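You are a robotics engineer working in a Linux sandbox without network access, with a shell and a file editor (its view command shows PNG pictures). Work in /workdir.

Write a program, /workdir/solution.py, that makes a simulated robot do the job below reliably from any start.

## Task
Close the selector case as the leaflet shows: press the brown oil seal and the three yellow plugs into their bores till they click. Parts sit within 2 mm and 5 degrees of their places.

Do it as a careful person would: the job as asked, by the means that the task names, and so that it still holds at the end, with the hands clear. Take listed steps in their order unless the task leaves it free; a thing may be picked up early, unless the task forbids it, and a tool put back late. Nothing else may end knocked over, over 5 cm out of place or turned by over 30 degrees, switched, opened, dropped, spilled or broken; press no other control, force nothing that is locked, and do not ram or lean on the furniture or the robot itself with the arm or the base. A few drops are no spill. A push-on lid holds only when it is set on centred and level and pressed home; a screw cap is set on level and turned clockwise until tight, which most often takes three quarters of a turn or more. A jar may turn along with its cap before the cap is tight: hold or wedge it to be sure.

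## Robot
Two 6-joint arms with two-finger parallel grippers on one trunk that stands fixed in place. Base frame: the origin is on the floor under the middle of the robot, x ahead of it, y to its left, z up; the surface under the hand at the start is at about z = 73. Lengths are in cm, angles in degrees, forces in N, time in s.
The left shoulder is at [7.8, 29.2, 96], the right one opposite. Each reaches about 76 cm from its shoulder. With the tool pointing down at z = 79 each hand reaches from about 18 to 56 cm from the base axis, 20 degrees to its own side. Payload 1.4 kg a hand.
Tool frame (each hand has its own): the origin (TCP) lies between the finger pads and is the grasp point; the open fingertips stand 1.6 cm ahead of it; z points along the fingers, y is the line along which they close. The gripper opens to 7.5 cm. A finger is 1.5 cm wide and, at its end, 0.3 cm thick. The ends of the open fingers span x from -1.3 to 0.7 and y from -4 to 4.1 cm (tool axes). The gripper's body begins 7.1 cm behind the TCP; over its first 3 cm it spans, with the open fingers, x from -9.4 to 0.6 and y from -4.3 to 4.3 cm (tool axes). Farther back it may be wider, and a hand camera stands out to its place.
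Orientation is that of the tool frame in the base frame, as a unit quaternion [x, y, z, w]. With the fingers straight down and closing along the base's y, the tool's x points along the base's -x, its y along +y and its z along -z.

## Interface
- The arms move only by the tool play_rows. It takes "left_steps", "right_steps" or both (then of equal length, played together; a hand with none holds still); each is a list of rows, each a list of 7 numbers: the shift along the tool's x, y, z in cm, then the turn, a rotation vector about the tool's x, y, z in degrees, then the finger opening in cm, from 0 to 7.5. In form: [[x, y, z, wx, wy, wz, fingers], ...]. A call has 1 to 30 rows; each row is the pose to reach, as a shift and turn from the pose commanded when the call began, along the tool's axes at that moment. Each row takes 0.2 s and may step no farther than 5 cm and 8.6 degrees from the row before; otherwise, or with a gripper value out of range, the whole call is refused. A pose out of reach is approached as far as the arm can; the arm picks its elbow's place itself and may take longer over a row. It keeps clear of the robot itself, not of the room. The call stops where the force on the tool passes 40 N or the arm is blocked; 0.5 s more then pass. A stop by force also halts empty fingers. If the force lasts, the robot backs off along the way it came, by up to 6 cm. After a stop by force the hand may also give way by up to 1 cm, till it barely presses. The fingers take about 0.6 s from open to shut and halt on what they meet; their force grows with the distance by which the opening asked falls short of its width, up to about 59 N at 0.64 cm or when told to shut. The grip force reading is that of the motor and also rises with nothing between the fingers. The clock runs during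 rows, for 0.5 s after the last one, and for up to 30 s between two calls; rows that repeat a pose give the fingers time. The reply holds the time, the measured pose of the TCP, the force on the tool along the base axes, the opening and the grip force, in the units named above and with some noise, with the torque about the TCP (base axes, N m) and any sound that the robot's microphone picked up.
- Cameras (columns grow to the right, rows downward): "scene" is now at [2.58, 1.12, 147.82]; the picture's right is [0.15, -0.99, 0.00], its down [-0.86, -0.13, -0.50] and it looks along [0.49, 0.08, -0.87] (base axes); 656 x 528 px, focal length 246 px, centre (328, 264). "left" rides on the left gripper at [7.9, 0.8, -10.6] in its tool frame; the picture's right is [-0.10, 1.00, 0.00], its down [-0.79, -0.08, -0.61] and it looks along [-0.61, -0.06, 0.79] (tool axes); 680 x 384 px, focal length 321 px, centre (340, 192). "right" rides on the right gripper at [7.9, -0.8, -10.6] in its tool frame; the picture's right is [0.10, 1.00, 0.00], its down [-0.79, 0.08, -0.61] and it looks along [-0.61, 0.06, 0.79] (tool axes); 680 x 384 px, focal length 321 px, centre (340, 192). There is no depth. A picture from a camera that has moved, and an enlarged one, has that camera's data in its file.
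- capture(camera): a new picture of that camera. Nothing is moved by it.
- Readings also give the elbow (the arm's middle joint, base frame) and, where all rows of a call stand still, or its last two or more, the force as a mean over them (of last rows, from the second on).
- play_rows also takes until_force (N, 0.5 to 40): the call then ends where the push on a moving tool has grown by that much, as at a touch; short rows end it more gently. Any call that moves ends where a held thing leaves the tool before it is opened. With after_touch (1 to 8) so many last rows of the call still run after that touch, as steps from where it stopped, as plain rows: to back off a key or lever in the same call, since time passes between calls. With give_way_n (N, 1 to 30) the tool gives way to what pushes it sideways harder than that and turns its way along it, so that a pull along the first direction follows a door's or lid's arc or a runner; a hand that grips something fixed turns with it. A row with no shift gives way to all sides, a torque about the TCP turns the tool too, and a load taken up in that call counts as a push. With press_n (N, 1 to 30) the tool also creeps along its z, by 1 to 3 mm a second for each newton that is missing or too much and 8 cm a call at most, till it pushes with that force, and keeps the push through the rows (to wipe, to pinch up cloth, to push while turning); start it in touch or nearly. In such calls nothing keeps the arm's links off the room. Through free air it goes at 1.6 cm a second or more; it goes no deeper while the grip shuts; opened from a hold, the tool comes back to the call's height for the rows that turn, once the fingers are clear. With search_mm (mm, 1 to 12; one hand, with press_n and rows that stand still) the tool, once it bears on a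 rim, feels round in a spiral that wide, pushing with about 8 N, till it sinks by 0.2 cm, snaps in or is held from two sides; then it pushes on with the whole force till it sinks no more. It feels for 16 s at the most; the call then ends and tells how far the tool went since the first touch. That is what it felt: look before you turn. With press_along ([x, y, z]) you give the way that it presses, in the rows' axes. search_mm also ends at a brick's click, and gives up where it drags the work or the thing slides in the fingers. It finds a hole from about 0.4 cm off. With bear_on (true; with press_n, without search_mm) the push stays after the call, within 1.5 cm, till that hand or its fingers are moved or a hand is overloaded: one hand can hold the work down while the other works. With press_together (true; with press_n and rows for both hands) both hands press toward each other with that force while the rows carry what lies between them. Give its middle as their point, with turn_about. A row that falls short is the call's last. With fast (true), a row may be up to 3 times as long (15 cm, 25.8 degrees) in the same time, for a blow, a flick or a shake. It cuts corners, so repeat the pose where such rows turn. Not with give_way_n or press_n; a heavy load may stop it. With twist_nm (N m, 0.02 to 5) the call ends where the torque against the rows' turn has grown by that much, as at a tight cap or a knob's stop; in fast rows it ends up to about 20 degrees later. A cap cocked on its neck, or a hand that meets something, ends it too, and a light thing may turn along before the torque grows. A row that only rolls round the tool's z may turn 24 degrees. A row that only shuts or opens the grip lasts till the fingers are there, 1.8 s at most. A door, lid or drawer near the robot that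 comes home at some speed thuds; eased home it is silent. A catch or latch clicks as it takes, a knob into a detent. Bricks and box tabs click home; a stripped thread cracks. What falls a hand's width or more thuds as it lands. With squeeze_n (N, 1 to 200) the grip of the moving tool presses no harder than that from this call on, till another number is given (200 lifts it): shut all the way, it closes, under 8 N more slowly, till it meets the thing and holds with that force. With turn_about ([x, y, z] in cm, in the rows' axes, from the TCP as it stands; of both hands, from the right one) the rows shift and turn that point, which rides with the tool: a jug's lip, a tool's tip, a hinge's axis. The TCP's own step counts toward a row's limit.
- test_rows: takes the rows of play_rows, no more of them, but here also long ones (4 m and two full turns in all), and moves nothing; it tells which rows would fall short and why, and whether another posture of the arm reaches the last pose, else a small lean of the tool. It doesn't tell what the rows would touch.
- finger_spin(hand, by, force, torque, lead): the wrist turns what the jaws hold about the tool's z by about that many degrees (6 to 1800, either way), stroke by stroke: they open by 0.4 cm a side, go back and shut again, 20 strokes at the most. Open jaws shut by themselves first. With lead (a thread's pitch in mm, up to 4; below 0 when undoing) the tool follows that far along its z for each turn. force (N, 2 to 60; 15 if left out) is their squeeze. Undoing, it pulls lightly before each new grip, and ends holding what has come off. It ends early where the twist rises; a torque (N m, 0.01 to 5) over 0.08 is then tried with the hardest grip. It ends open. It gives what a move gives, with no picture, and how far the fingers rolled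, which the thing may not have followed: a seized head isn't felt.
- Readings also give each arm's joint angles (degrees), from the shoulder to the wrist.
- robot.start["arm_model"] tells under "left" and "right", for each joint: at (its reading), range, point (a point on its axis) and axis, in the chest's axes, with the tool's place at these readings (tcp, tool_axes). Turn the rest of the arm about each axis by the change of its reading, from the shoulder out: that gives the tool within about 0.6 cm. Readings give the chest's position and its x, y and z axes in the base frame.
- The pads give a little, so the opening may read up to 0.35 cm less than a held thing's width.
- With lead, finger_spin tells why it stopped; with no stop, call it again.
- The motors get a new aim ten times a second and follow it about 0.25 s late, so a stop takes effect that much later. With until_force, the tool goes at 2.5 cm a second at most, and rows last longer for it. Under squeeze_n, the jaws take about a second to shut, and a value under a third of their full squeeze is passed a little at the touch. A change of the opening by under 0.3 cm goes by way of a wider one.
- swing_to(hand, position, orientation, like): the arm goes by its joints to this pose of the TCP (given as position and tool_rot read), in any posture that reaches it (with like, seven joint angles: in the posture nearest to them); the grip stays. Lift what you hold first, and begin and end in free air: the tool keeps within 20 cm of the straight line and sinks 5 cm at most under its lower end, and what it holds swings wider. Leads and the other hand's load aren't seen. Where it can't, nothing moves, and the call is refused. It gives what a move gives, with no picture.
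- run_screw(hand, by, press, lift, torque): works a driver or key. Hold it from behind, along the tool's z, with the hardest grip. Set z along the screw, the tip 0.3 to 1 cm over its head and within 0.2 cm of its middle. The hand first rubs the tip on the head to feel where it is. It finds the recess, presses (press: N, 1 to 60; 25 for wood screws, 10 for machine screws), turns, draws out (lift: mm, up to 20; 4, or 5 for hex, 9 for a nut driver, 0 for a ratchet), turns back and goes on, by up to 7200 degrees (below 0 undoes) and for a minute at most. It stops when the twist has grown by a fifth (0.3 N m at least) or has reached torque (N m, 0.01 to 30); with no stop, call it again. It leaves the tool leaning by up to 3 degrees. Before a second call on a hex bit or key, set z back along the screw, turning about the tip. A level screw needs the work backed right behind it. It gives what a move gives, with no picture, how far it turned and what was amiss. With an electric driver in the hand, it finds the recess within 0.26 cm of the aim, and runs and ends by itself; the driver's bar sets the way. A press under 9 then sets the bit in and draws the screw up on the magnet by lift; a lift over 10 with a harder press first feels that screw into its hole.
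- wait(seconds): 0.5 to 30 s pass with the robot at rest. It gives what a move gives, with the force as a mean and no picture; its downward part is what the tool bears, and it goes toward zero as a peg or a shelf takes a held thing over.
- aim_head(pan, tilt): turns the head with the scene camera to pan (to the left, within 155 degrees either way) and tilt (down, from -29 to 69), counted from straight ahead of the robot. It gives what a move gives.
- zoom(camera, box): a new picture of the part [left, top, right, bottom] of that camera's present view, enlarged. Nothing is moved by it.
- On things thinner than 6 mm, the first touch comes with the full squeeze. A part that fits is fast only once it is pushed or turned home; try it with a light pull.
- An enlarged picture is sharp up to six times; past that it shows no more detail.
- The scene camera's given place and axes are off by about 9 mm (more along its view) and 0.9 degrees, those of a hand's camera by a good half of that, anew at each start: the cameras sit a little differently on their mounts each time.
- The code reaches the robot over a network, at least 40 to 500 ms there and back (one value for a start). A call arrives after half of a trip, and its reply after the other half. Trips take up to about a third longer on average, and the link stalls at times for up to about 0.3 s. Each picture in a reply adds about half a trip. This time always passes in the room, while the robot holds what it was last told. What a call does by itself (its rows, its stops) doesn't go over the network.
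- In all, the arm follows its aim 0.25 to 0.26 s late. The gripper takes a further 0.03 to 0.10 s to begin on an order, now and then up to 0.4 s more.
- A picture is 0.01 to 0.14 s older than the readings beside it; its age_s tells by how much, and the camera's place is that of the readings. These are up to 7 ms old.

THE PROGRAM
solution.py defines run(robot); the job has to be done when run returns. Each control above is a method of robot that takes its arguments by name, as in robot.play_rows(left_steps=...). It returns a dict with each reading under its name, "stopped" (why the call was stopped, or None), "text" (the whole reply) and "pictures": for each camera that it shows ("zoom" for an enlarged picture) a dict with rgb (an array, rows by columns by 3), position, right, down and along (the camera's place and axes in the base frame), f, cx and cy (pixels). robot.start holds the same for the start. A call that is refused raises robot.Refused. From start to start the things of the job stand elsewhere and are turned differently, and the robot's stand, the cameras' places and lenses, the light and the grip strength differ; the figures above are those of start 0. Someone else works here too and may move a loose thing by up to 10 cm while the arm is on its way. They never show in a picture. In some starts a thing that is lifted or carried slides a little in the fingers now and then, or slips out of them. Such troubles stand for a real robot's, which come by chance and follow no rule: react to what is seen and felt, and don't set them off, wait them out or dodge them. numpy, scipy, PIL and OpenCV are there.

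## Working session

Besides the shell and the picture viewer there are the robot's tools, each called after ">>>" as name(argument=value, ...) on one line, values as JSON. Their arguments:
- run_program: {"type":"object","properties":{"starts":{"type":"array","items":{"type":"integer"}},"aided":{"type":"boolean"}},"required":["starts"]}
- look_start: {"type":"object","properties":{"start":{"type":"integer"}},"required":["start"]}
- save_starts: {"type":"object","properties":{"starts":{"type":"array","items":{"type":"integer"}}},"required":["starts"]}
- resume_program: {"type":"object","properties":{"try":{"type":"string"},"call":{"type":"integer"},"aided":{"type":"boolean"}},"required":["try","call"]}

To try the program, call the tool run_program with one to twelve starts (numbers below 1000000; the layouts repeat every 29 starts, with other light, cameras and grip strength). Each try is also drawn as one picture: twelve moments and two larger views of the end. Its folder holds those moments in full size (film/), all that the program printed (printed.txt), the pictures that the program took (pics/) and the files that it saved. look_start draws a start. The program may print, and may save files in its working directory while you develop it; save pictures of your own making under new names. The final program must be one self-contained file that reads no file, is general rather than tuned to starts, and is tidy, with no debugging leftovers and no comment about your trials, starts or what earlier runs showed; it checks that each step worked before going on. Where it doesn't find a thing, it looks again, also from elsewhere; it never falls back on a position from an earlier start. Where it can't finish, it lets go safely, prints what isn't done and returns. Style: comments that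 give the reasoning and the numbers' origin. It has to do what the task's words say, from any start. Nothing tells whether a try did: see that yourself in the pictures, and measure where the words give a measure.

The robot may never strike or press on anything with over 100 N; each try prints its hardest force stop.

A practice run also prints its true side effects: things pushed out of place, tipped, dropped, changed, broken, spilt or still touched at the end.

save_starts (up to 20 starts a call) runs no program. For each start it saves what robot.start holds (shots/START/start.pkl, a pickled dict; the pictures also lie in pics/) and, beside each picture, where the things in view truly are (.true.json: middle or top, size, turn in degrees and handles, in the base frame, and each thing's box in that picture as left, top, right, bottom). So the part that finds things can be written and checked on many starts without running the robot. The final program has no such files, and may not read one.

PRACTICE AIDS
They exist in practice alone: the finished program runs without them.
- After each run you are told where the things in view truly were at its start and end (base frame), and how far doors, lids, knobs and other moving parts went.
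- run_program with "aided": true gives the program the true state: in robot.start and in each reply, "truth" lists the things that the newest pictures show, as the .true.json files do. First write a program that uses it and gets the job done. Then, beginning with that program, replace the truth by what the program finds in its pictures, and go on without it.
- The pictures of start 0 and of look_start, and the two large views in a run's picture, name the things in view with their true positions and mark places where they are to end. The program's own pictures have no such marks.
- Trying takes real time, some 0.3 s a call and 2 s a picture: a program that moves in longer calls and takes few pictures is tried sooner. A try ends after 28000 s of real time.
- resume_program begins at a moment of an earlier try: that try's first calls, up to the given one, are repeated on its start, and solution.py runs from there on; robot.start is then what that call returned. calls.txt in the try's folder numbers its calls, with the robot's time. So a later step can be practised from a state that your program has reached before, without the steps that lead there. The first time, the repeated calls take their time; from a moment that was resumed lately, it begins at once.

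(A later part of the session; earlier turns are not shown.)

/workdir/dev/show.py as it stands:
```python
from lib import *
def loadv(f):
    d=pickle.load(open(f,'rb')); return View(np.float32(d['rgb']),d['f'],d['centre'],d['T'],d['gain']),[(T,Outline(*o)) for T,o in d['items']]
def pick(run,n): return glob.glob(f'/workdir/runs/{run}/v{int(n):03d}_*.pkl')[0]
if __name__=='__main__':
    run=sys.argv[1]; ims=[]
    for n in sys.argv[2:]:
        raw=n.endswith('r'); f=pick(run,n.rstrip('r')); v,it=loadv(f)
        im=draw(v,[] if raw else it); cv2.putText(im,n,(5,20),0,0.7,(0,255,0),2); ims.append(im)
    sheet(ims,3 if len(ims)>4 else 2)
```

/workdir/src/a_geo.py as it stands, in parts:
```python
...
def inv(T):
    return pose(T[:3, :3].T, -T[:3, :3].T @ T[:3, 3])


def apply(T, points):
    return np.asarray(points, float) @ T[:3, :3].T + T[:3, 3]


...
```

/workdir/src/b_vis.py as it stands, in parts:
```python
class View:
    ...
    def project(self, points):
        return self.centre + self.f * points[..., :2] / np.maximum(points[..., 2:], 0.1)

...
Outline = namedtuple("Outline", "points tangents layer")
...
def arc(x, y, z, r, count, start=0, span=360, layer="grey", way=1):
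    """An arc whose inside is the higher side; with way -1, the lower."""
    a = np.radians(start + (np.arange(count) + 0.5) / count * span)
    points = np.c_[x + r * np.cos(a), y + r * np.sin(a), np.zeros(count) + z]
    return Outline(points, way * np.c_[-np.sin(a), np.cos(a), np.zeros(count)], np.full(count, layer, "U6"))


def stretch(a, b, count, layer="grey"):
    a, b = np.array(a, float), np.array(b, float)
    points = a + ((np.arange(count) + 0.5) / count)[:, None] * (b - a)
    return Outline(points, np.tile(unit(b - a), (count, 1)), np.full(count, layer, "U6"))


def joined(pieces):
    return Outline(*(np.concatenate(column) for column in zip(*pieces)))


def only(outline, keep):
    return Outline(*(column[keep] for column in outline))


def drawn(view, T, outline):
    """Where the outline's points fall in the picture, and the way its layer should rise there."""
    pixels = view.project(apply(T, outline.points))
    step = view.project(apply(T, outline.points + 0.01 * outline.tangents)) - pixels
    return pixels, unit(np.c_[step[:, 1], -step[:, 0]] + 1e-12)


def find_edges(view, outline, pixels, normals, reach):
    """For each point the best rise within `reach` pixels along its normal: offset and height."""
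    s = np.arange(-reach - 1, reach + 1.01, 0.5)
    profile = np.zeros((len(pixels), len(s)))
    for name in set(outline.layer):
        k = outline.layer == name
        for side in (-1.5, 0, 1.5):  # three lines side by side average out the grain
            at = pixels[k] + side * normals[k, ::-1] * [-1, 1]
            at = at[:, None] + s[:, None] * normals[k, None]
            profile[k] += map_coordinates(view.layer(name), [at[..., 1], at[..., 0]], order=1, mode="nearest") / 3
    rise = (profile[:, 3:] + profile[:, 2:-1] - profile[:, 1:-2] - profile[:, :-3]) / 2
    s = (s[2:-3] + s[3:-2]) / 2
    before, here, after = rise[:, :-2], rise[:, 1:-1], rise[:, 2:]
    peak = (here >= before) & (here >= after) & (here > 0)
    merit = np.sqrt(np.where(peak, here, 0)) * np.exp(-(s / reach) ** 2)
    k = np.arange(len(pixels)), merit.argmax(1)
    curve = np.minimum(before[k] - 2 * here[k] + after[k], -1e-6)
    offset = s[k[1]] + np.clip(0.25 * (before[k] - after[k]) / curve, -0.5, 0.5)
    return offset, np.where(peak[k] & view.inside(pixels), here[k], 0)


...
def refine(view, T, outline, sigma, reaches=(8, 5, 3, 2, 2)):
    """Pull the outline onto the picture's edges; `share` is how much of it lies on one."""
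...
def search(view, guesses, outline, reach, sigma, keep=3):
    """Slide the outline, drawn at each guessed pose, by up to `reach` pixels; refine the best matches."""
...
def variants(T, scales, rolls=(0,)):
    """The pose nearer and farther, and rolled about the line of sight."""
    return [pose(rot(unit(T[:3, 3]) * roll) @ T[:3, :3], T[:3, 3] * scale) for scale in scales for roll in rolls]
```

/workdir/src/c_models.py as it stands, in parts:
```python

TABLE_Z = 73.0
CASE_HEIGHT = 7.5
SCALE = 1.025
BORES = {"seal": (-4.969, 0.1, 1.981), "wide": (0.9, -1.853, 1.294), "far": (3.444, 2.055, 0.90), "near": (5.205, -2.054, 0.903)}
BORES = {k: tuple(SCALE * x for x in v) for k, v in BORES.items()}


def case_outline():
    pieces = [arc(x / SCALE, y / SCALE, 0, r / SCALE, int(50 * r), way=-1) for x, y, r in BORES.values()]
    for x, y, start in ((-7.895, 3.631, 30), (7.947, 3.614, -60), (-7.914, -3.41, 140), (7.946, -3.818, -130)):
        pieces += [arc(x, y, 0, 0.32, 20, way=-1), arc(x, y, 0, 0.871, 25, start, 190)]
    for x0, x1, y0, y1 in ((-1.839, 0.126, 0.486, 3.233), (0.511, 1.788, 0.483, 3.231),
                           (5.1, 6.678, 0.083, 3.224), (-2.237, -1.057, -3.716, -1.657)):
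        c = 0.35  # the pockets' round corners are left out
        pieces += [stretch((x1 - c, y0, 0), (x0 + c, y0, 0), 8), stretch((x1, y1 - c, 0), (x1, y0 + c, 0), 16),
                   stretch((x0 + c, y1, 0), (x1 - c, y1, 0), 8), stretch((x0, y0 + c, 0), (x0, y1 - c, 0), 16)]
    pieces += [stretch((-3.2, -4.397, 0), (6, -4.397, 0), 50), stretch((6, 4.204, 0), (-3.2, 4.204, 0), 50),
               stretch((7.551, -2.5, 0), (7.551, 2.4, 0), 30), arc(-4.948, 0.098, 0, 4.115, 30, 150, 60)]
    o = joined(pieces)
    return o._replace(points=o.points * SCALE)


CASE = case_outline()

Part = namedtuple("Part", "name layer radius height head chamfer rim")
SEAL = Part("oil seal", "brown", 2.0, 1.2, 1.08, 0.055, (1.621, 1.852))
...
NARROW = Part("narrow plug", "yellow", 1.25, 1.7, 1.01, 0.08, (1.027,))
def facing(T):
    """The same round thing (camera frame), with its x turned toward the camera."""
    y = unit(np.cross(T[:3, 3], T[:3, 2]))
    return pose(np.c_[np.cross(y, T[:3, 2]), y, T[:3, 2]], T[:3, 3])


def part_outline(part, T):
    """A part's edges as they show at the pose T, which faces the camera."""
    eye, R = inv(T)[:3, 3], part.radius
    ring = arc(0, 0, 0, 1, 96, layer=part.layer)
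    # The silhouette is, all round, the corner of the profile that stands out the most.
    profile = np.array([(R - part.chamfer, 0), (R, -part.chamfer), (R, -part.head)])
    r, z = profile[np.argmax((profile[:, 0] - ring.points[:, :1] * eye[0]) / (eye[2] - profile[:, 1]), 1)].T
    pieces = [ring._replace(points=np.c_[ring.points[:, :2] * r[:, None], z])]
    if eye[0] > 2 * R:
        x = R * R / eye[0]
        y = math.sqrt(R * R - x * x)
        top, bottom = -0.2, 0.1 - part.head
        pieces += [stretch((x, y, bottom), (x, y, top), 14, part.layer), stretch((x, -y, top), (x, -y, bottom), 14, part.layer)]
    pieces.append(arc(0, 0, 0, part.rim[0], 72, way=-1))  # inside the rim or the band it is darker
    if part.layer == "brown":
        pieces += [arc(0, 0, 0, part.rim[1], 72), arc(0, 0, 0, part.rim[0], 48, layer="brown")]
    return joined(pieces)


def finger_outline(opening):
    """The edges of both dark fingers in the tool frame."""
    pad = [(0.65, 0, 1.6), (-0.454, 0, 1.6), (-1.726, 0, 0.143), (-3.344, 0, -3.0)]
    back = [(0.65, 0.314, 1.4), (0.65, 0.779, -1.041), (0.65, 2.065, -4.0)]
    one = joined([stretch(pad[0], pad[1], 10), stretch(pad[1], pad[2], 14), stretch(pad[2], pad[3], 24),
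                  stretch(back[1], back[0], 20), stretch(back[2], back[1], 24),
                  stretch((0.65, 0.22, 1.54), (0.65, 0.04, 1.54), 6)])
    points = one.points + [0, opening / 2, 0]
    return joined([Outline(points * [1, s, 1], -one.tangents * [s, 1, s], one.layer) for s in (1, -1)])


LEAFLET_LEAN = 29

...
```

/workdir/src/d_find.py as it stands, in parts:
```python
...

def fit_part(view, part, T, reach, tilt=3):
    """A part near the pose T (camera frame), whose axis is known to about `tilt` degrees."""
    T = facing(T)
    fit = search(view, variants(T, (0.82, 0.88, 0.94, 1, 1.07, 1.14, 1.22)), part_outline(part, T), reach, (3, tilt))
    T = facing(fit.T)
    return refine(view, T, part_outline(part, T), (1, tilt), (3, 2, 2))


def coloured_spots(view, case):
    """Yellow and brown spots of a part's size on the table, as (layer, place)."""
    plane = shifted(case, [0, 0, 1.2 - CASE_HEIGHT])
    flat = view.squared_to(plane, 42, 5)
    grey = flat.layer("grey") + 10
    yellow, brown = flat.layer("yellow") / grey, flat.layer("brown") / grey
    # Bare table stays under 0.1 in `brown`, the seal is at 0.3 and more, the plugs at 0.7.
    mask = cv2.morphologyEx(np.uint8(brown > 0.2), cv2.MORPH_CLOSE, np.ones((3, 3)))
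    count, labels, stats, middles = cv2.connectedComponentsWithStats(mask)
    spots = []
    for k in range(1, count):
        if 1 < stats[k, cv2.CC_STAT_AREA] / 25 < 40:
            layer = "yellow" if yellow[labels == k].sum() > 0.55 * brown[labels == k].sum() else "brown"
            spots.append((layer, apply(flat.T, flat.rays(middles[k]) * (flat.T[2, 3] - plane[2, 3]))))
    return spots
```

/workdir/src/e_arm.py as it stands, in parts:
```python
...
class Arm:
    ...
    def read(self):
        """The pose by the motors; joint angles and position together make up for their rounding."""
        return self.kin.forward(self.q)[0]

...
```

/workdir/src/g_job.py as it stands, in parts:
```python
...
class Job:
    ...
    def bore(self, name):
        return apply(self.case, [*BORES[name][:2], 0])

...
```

View /workdir/start0/pics/000_scene.png

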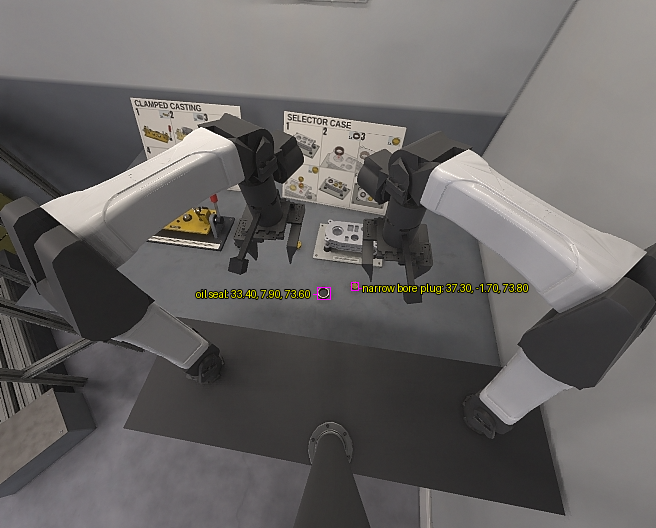

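```bash
cd /workdir; ls pics | head -80; ls runs/013_start9/film; ls runs/008_start0 runs/008_start0/pics | head -40; cat shots/0/pics/*scene*.true.json | head -60
```

```text
m0.png
m1.png
r1.png
r2.png
y.png
z.png
z2.png
z3.png
00_0s.png
01_22s.png
02_43s.png
03_63s.png
04_78s.png
05_94s.png
06_122s.png
07_144s.png
08_175s.png
09_206s.png
10_247s.png
11_277s.png
runs/008_start0:
F_left.pkl
F_right.pkl
calls.txt
film
film.png
pics
printed.txt
s0.pkl
s1.pkl
solution.py

runs/008_start0/pics:
000_left.json
000_left.png
000_right.json
000_right.png
000_scene.json
000_scene.png
004_scene.json
004_scene.png
005_zoom.json
005_zoom.png
006_left.json
006_left.png
007_right.json
007_right.png
{"time_s": 0.0, "things": [{"name": "oil seal", "centre": [33.4, 7.9, 73.6], "size": [4.0, 4.0, 1.2], "yaw": 95.0, "tilt": 0, "foot_top_z": [73.0, 74.2], "box": [317, 287, 330, 299]}, {"name": "wide bore plug", "centre": [50.1, 20.4, 73.8], "size": [3.4, 3.4, 1.7], "yaw": 8.0, "tilt": 0, "foot_top_z": [73.0, 74.7]}, {"name": "narrow bore plug", "centre": [51.4, -16.9, 73.8], "size": [2.5, 2.5, 1.7], "yaw": 69.0, "tilt": 0, "foot_top_z": [73.0, 74.7]}, {"name": "narrow bore plug", "centre": [37.3, -1.7, 73.8], "size": [2.5, 2.5, 1.7], "yaw": -67.0, "tilt": 0, "foot_top_z": [73.0, 74.7], "box": [351, 282, 358, 290]}, {"name": "star knob", "centre": [47.8, 40.7, 74.0], "size": [3.4, 3.4, 2.1], "yaw": -90.0, "tilt": 0, "foot_top_z": [73.0, 75.1]}, {"name": "star knob", "centre": [55.3, 40.7, 74.0], "size": [3.4, 3.4, 2.1], "yaw": -90.0, "tilt": 0, "foot_top_z": [73.0, 75.1]}]}
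```

View /workdir/runs/013_start9/film.png

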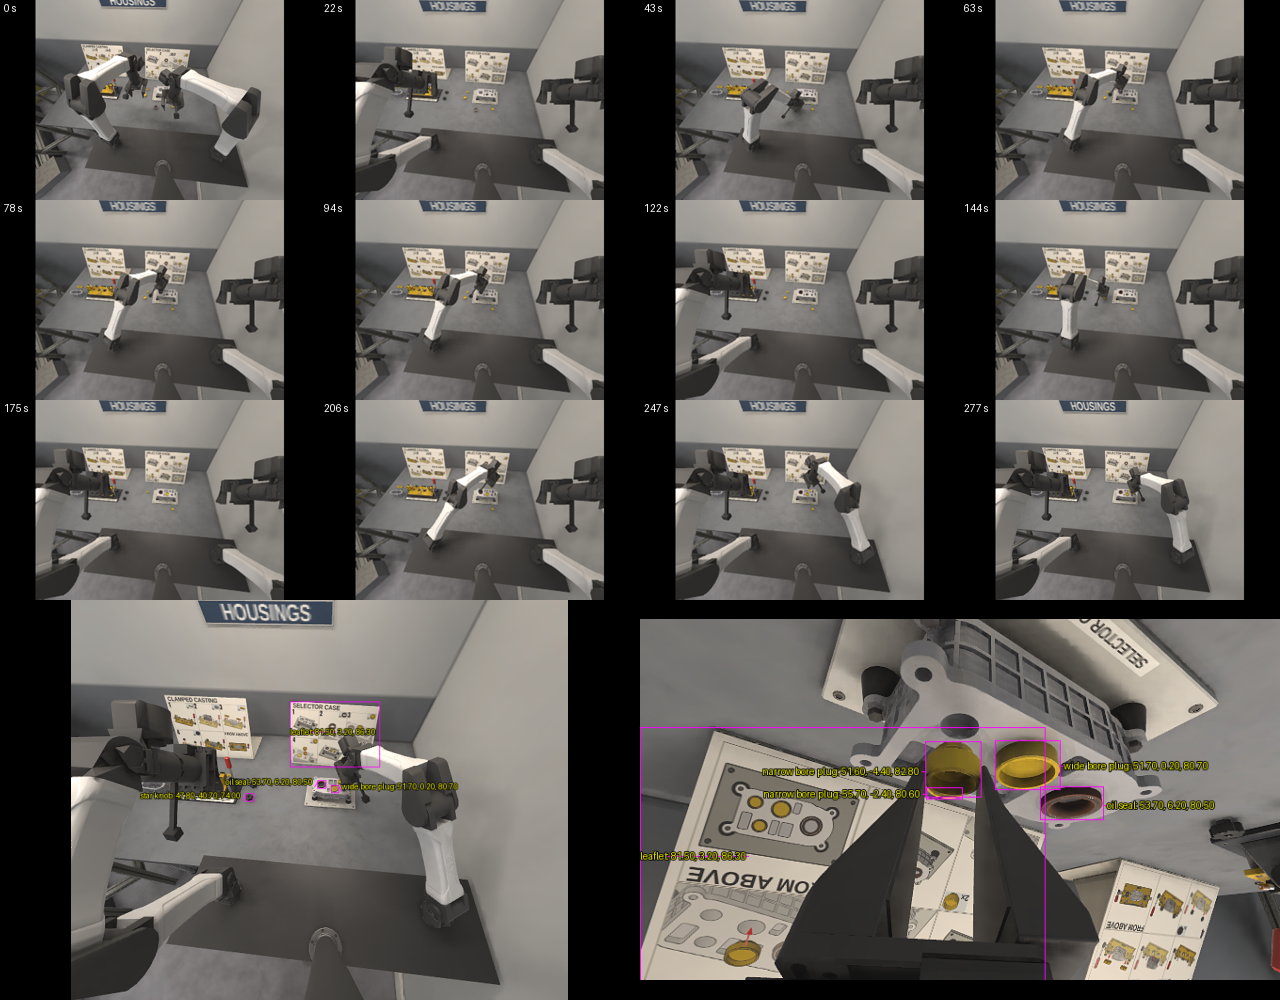

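```bash
cd /workdir; ls runs/002_start12/pics runs/003_start5/pics runs/004_start0/pics | grep png | head -70; cat dev/mont.py; cat runs/013_start9/calls.txt | sed -n 50,75p | cut -c1-220
```

```text
000_left.png
000_right.png
000_scene.png
001_zoom.png
002_zoom.png
003_zoom.png
004_zoom.png
005_zoom.png
006_zoom.png
000_left.png
000_right.png
000_scene.png
003_right.png
004_zoom.png
007_right.png
008_zoom.png
010_right.png
011_zoom.png
014_right.png
015_zoom.png
017_right.png
018_zoom.png
022_scene.png
023_zoom.png
000_left.png
000_right.png
000_scene.png
003_scene.png
004_zoom.png
005_zoom.png
007_zoom.png
008_left.png
011_zoom.png
012_left.png
014_zoom.png
015_left.png
019_zoom.png
020_right.png
022_zoom.png
024_right.png
026_zoom.png
027_right.png
031_left.png
032_zoom.png
034_left.png
035_zoom.png
038_left.png
039_zoom.png
041_left.png
042_zoom.png
046_left.png
047_zoom.png
049_left.png
050_zoom.png
053_left.png
054_zoom.png
056_left.png
057_zoom.png
062_right.png
063_zoom.png
066_right.png
067_zoom.png
069_right.png
070_zoom.png
073_right.png
074_zoom.png
086_zoom.png
089_zoom.png
091_zoom.png
093_zoom.png
import sys
from PIL import Image
out,cols=sys.argv[1],int(sys.argv[2]); fs=sys.argv[3:]
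ims=[Image.open(f).convert('RGB') for f in fs]
w=max(i.width for i in ims);h=max(i.height for i in ims)
W=Image.new('RGB',(w*cols,h*((len(ims)+cols-1)//cols)))
for k,i in enumerate(ims): W.paste(i,(w*(k%cols),h*(k//cols)))
if W.width>2000: W=W.resize((2000,W.height*2000//W.width),Image.LANCZOS)
W.save(out)
50 88.8 s play_rows
51 89.1 s capture
52 90.0 s zoom
53 93.7 s play_rows
54 94.1 s capture
55 94.8 s zoom
56 98.6 s play_rows
57 98.9 s capture
58 99.8 s zoom
59 103.5 s play_rows
60 103.8 s capture
61 104.5 s zoom
62 108.3 s play_rows
63 108.7 s capture
64 109.5 s zoom
65 111.1 s play_rows
66 111.4 s capture
67 112.2 s zoom
68 114.3 s play_rows
69 116.2 s swing_to
70 117.7 s wait
71 118.1 s zoom
72 118.6 s zoom
73 119.9 s zoom
74 121.4 s zoom
75 126.5 s play_rows
```

```bash
cd /workdir; python dev/mont.py pics/z.png 3 runs/002_start12/pics/00[1-6]_zoom.png
```

```text
(no output)
```

View /workdir/pics/z.png

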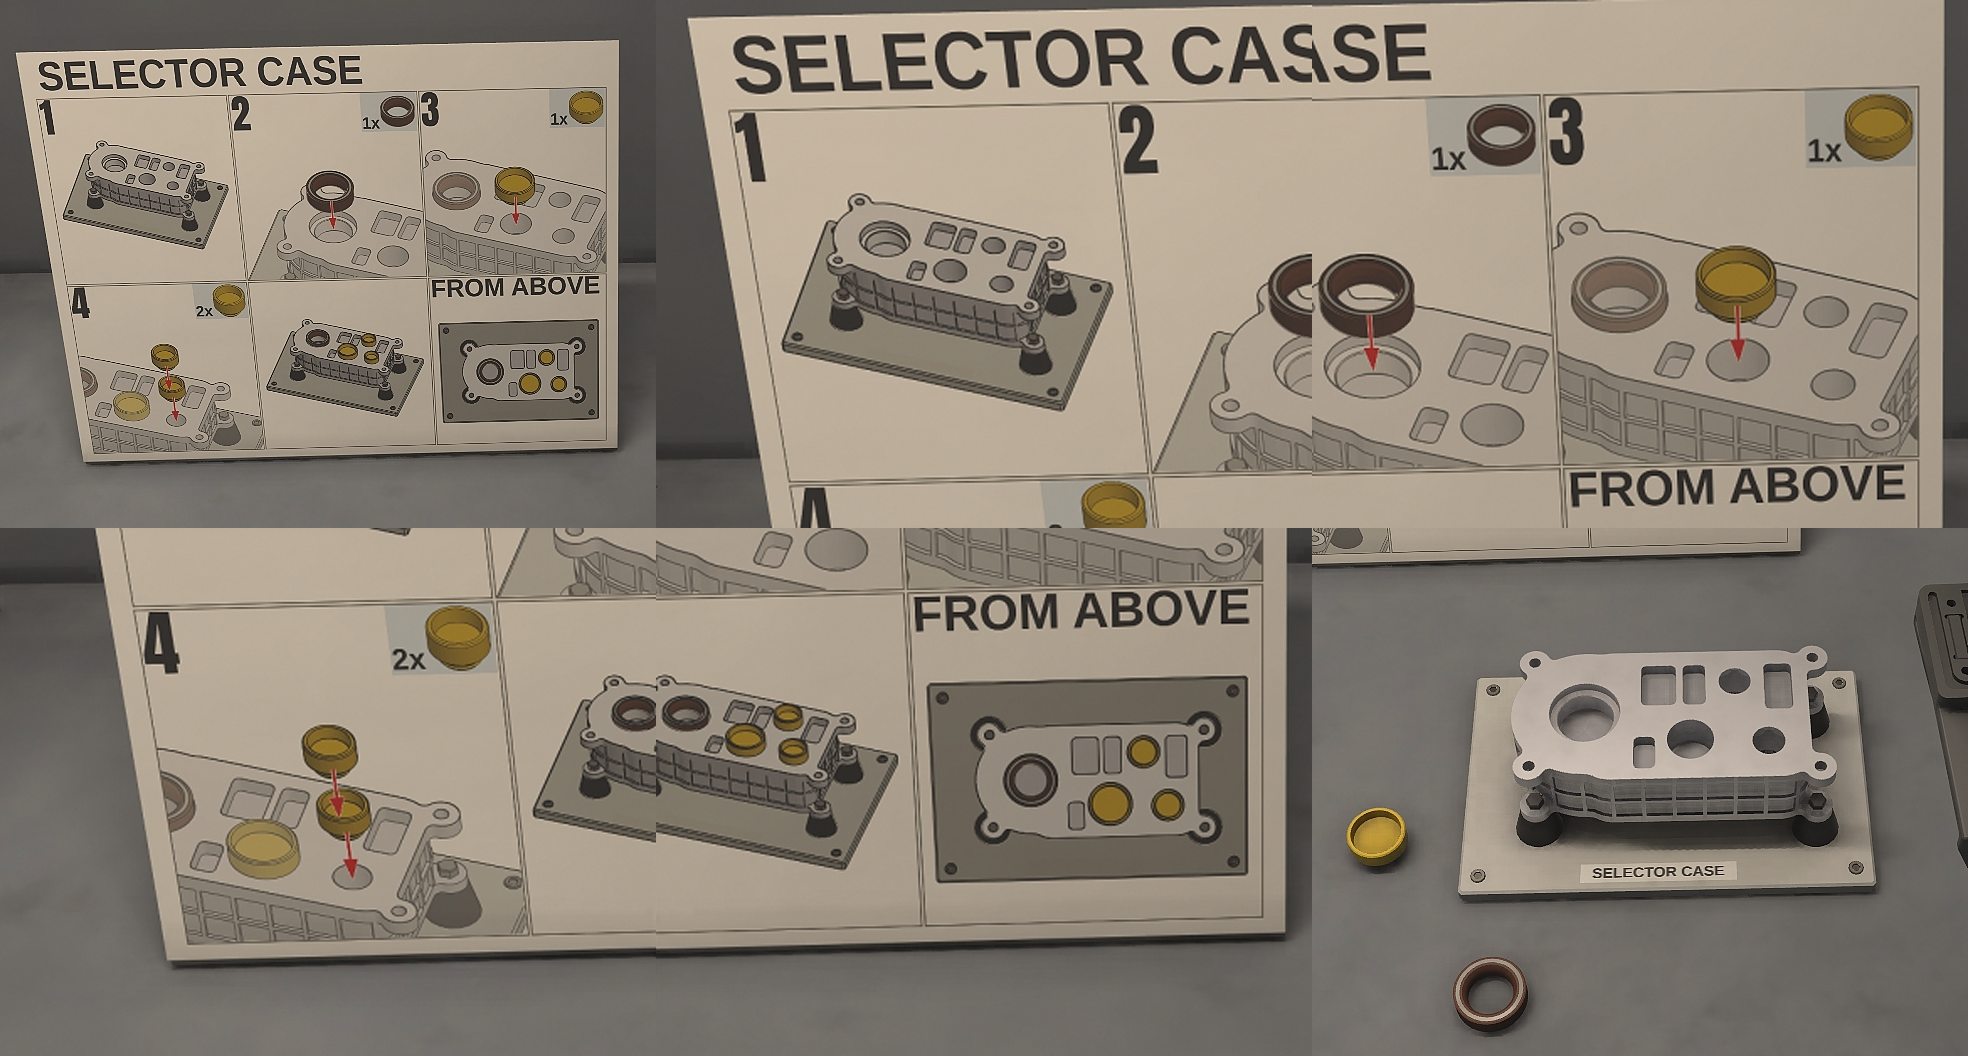

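```bash
cd /workdir/dev; python show.py 013_start9 90 92 92r 30 32 36r 38 78 91
```

```text
(no output)
```

View /workdir/pics/z.png

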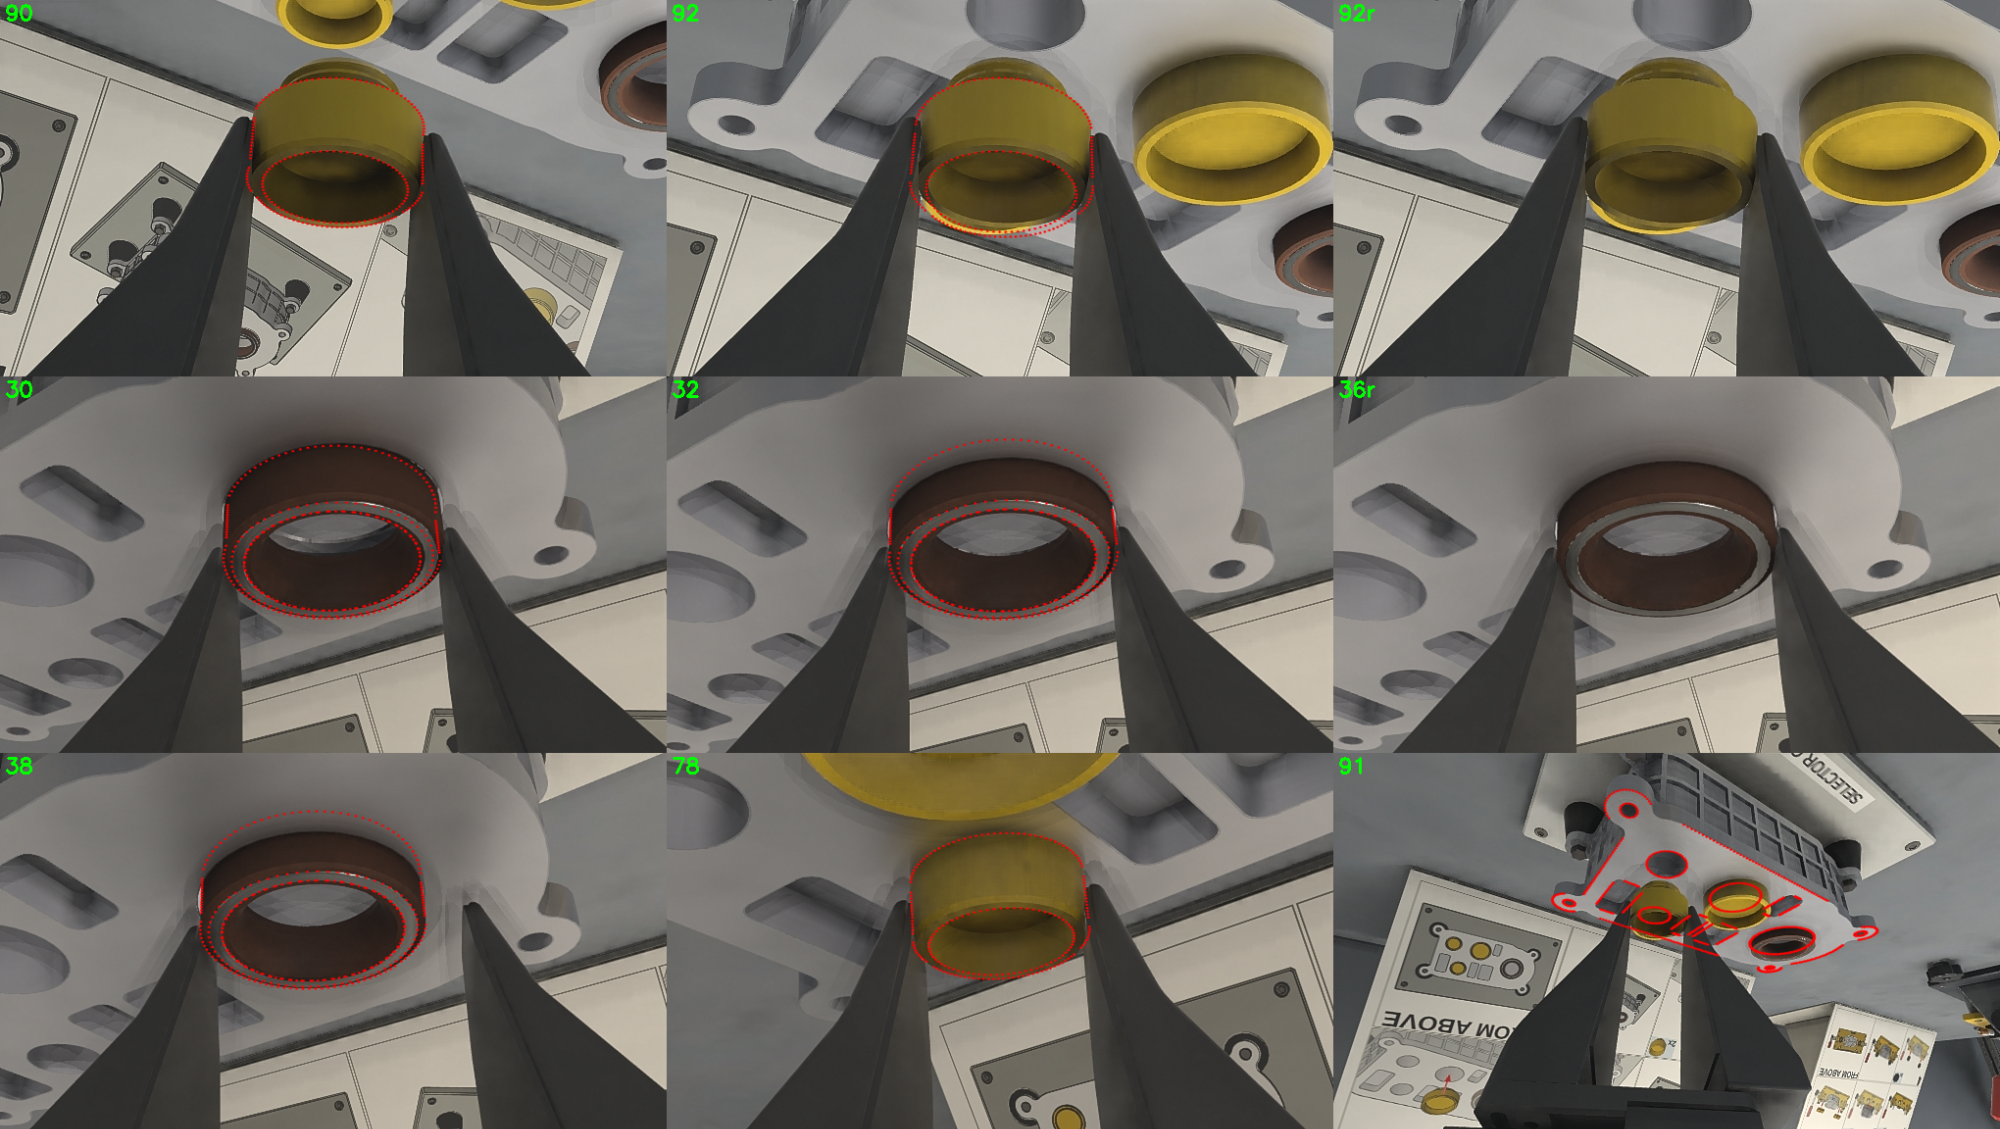

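```bash
cd /workdir; cp -r src src_v1; python - <<'E'
import re
S=1.025
for k,v in {"seal": (-4.969, 0.1, 1.981), "wide": (0.9, -1.853, 1.294), "far": (3.444, 2.055, 0.90), "near": (5.205, -2.054, 0.903)}.items(): print(k,[round(S*x,3) for x in v])
for r in ((-7.895, 3.631), (7.947, 3.614), (-7.914, -3.41), (7.946, -3.818),(0.32,0.871),(-1.839, 0.126, 0.486, 3.233), (0.511, 1.788, 0.483, 3.231),(5.1, 6.678, 0.083, 3.224), (-2.237, -1.057, -3.716, -1.657),(-4.397,4.204,7.551,-4.948,0.098,4.115)): print([round(S*x,3) for x in r])
E
cat dev/t14.py; cat dev/t13.py
```

```text
seal [-5.093, 0.102, 2.031]
wide [0.922, -1.899, 1.326]
far [3.53, 2.106, 0.922]
near [5.335, -2.105, 0.926]
[-8.092, 3.722]
[8.146, 3.704]
[-8.112, -3.495]
[8.145, -3.913]
[0.328, 0.893]
[-1.885, 0.129, 0.498, 3.314]
[0.524, 1.833, 0.495, 3.312]
[5.227, 6.845, 0.085, 3.305]
[-2.293, -1.083, -3.809, -1.698]
[-4.507, 4.309, 7.74, -5.072, 0.1, 4.218]
from lib import *
lay=pickle.load(open('lay.pkl','rb'))
def spheres(w):
    f=[(0.1,0.1,1.2,0.5),(-0.5,0.2,0,1.1),(-1.1,0.5,-2,1.7),(-1.8,1.0,-4.5,2.4)]
    S=[(x,s*(w/2+y),z,r) for x,y,z,r in f for s in (-1,1)]
    S+=[(x,y,-9,2.4) for x in (-7.4,-4.4,-1.4) for y in (-3,0,3)]+[(-4.4,0,-13,3.5),(-4.4,0,-17,3.5),(4,0,-11.5,1.5),(8.5,0,-11.4,2.8)]
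    return np.array(S)
def boxdist(P,T,lo,hi):
    L=apply(inv(T),P); d=np.maximum(np.array(lo)-L,L-np.array(hi))
    return np.linalg.norm(np.maximum(d,0),axis=-1)+np.minimum(d.max(-1),0)
def truth(s):
    tr={}
    for f in glob.glob(f'../shots/{s}/pics/*.true.json'):
        for t in json.load(open(f))['things']:
            if 'plug' in t['name'] or 'seal' in t['name']: tr[tuple(t['centre'])]={'oil ':SEAL,'wide':WIDE,'narr':NARROW}[t['name'][:4]]
    return tr
def layout(s):
    v0,st=load(survey_dir(s)+'s0.pkl'); v,st=load(survey_dir(s)+'s1.pkl',v0.gain)
    C,L=lay[s]; cases=pickle.load(open('cases.pkl','rb')); v.T=C@inv(cases[s])@v.T
    sp=np.array([p for l,p in coloured_spots(v,C)]); tr=truth(s)
    e=np.median([min((p-c for p in sp),key=np.linalg.norm) for c in tr],0); e[2]=0
    return shifted(C,-e),shifted(L,-e),tr
if __name__=='__main__':
  for s in map(int,sys.argv[1:]):
    C,L,tr=layout(s); st=pickle.load(open(f'../shots/{s}/start.pkl','rb'))
    obst=[(C,(-9.1,-4.9,-8),(9.1,4.7,0)),(C,(-12.6,-7.9,-8),(11.5,7.7,-6.5)),(L@pose(rot([-29,0,0]),[0,0,0]),(-21,0,0),(21,1,31)),(np.eye(4),(-8,-41,86),(15,41,90)),(np.eye(4),(-999,-999,0),(999,999,73))]
    print(s,'case',C[:2,3],'leaf',(inv(C)@L)[:2,3])
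    for c,part in tr.items():
        top=np.array([c[0],c[1],73+part.height]); S=spheres(2*part.radius+2)
        res=[]
        for side in ('left','right'):
            K=Kinematics(st,side); d=top[:2]-K.points[0,:2]; r=np.linalg.norm(d); b=math.degrees(math.atan2(d[1],d[0]))
            if r>72: continue
            if apply(inv(C),top)[1]<6: continue
            for tau in (0,-10,10,-20,20,-30,30):
                best=[]
                for dh in range(-130,131,10):
                    for lam in range(-35,56,5):
                        R=rot([0,0,b+dh])@rot([tau,0,0])@tool_axes(0,lam)
                        G=pose(R,top-0.7*UP-R@[0.65 if lam>0 else -0.45,0,1.6])
                        P=apply(G,S[:,:3]); 
                        cl=min((boxdist(P,*o)-S[:,3])[(8 if i==4 else 0):].min() for i,o in enumerate(obst))
                        if cl<0.3: continue
                        q=K.solve(shifted(G,1.5*UP+0.5*np.r_[d/r,0]),np.array([b,60.,50,20,90,0]))
                        if q is not None: best.append((round(float(cl),1),dh,lam,int(q[2])))
                if best: res.append((side,int(r),tau,len(best),sorted(best)[-3:]))
                if best and tau==0: break
        if apply(inv(C),top)[1]>=6:
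            print('  ',part.name,apply(inv(C),top)[:2])
            for x in res: print('       ',x)
from lib import *
cases=pickle.load(open('cases.pkl','rb'))
def level(T,eye):
    d=T[:3,3]-eye
    p=T[:3,3]+d/d[2]*(TABLE_Z+CASE_HEIGHT-T[2,3])
    return pose(turn_between(T[:3,2],UP)@T[:3,:3],p)
ims=[];fi=[];lay={}
for s in range(20):
    v0,st=load(survey_dir(s)+'s0.pkl'); v,st=load(survey_dir(s)+'s1.pkl',v0.gain)
    C=level(cases[s],v.T[:3,3]); v.T=C@inv(cases[s])@v.T
    t0=time.time()
    f=find_leaflet(v,C); L=inv(C)@f.T
    sp=[(l,apply(inv(C),p)[:2].round(0).tolist()) for l,p in coloured_spots(v,C) if apply(inv(f.T),p)[1]<0 or abs(apply(inv(f.T),p)[0])>30]
    print(s,'%.2f %.2f'%f[1:],L[:3,3],rotvec(L[:3,:3]),'%.1f'%(time.time()-t0),sp)
    lay[s]=(C,f.T)
    ims.append(draw(v,[(inv(v.T)@f.T,LEAFLET)]))
    for side in ('left','right'):
        h,st=load(survey_dir(s)+f'F_{side}.pkl')
        tool=pose(Rotation.from_quat(st[side+'_tool_rot']).as_matrix(),st[side+'_position'])
        N=inv(h.T)@tool; o=finger_outline(7.5)
        g=search(h,variants(N,(0.94,1,1.06)),o,35,(1,0.7))
        E=inv(N)@g.T
        print('     ',side,'%.2f %.2f'%g[1:],E[:3,3],rotvec(E[:3,:3]))
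        fi.append(draw(h,[(g.T,o)]))
sheet(ims,5); sheet(fi[:20],4,'/workdir/pics/y.png'); pickle.dump(lay,open('lay.pkl','wb'))
```

```bash
cd /workdir; python - <<'E'
import re
def sub(f,a,b):
    s=open(f).read(); assert s.count(a)==1,(f,a,s.count(a)); open(f,'w').write(s.replace(a,b))
sub('src/b_vis.py','''def find_edges(''','''def covered(view, pixels, solids):
    """Which pixels fall on, or next to, one of the convex solids (corner points, camera frame)."""
    mask = np.zeros(view.size[::-1], np.uint8)
    for corners in solids:
        hull = cv2.convexHull(np.int32(np.clip(view.project(corners), -9999, 9999)))
        cv2.fillConvexPoly(mask, hull, 1)
        cv2.polylines(mask, [hull], True, 1, 6)
    column, row = np.int32(np.clip(pixels, 0, view.size - 1)).T
    return mask[row, column] > 0


def find_edges(''')
s=open('src/c_models.py').read()
a=s.index('TABLE_Z ='); b=s.index('Part = namedtuple')
s=s[:a]+'''TABLE_Z = 73.0
CASE_HEIGHT = 7.5
BORES = {"seal": (-5.093, 0.102, 2.031), "wide": (0.922, -1.899, 1.326),
         "far": (3.53, 2.106, 0.924), "near": (5.335, -2.105, 0.924)}
SEAT_DEPTH = 0.7


def case_outline():
    pieces = [arc(x, y, 0, r, int(50 * r), way=-1) for x, y, r in BORES.values()]
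    for x, y, start in ((-8.092, 3.722, 30), (8.146, 3.704, -60), (-8.112, -3.495, 140), (8.145, -3.913, -130)):
        pieces += [arc(x, y, 0, 0.328, 20, way=-1), arc(x, y, 0, 0.893, 25, start, 190)]  # the lugs
    for x0, x1, y0, y1 in ((-1.885, 0.129, 0.498, 3.314), (0.524, 1.833, 0.495, 3.312),
                           (5.227, 6.845, 0.085, 3.305), (-2.293, -1.083, -3.809, -1.698)):
        c = 0.36  # the pockets' round corners are left out
        pieces += [stretch((x1 - c, y0, 0), (x0 + c, y0, 0), 8), stretch((x1, y1 - c, 0), (x1, y0 + c, 0), 16),
                   stretch((x0 + c, y1, 0), (x1 - c, y1, 0), 8), stretch((x0, y0 + c, 0), (x0, y1 - c, 0), 16)]
    pieces += [stretch((-3.3, -4.507, 0), (6.1, -4.507, 0), 50), stretch((6.1, 4.309, 0), (-3.3, 4.309, 0), 50),
               stretch((7.74, -2.5, 0), (7.74, 2.4, 0), 30), arc(-5.072, 0.1, 0, 4.218, 30, 150, 60)]
    return joined(pieces)


CASE = case_outline()

'''+s[b:]
open('src/c_models.py','w').write(s)
sub('src/c_models.py','''def part_outline(part, T):
    """A part's edges as they show at the pose T, which faces the camera."""
    eye, R = inv(T)[:3, 3], part.radius
''','''def part_solid(part, T):
    return apply(T, np.concatenate([arc(0, 0, z, part.radius, 16).points for z in (0, -part.head)]))


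def part_outline(part, T, sunk=0):
    """A part's edges as they show at the pose T, which faces the camera; `sunk` cm of it are in a bore."""
    eye, R, head = inv(T)[:3, 3], part.radius, min(part.head, part.height - sunk)
''')
sub('src/c_models.py','(R, -part.head)])\n    r, z','(R, -head)])\n    r, z')
sub('src/c_models.py','top, bottom = -0.2, 0.1 - part.head','top, bottom = -0.2, 0.1 - head')
s=open('src/c_models.py').read()
a=s.index('def finger_outline'); b=s.index('LEAFLET_LEAN = 29')
s=s[:a]+'''PAD = [(0.65, 0, 1.6), (-0.454, 0, 1.6), (-1.726, 0, 0.143), (-3.344, 0, -3.0)]
BACK = [(0.65, 0.314, 1.4), (0.65, 0.779, -1.041), (0.65, 2.065, -4.0)]


def finger_outline(opening):
    """The edges of both dark fingers in the tool frame."""
    one = joined([stretch(PAD[0], PAD[1], 10), stretch(PAD[1], PAD[2], 14), stretch(PAD[2], PAD[3], 24),
                  stretch(BACK[1], BACK[0], 20), stretch(BACK[2], BACK[1], 24),
                  stretch((0.65, 0.22, 1.54), (0.65, 0.04, 1.54), 6)])
    points = one.points + [0, opening / 2, 0]
    return joined([Outline(points * [1, s, 1], -one.tangents * [s, 1, s], one.layer) for s in (1, -1)])


def finger_solids(opening, T):
    return [apply(T, (np.array(PAD + BACK) + [0, opening / 2, 0]) * [1, s, 1]) for s in (1, -1)]


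'''+s[b:]
open('src/c_models.py','w').write(s)
s=open('src/d_find.py').read()
a=s.index('def fit_part'); b=s.index('def coloured_spots')
s=s[:a]+'''def fit_part(view, part, T, reach, tilt=3, sunk=0, neighbours=()):
    """A part within `reach` pixels of the pose T (camera frame), whose axis is known to about `tilt` degrees."""
    def outline(T):  # against a neighbour of its own colour, a part has no silhouette
        edges = part_outline(part, T, sunk)
        return only(edges, (edges.layer == "grey") | ~covered(view, drawn(view, T, edges)[0], neighbours))

    T = facing(T)
    stayed = refine(view, T, outline(T), (0.5, tilt), (4, 3, 2))
    moved = search(view, variants(T, (0.82, 0.88, 0.94, 1, 1.07, 1.14, 1.22)), part_outline(part, T, sunk), reach, (3, tilt))
    fits = [refine(view, T, outline(T), (1, tilt), (3, 2, 2)) for T in (facing(stayed.T), facing(moved.T))]
    return max(fits, key=lambda fit: fit.share)


'''+s[b:]
open('src/d_find.py','w').write(s)
E
cat > /workdir/dev/t15.py <<'E'
from show import *
for run,n,part,sunk in (('013_start9',92,NARROW,0),('013_start9',30,SEAL,0.3),('013_start9',32,SEAL,0.6),('013_start9',78,NARROW,0.7)):
    v,it=loadv(pick(run,n)); v0,it0=loadv(pick(run,n-2))
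    T=inv(v.T)@v.T@it0[0][0]
    f=fit_part(v,part,T,0.8*v.f/T[2,3],8,sunk)
    print(n,f[1:],f.T[:3,3],T[:3,3])
E
cd dev; python t15.py
```

```text
92 (np.float64(0.6122448979591837), np.float64(0.16764666510023998)) [-0.34 -0.68 13.12] [-0.34 -0.68 13.12]
30 (np.float64(0.7626582278481012), np.float64(0.2079560428592793)) [ 0.24 -1.68 13.94] [ 0.24 -1.68 13.97]
32 (np.float64(0.7721518987341772), np.float64(0.23908048739505736)) [ 0.24 -1.68 13.95] [ 0.21 -1.72 14.32]
78 (np.float64(0.6326530612244898), np.float64(0.1977695586943352)) [ 0.26 -1.47 14.02] [ 0.26 -1.47 14.  ]
```

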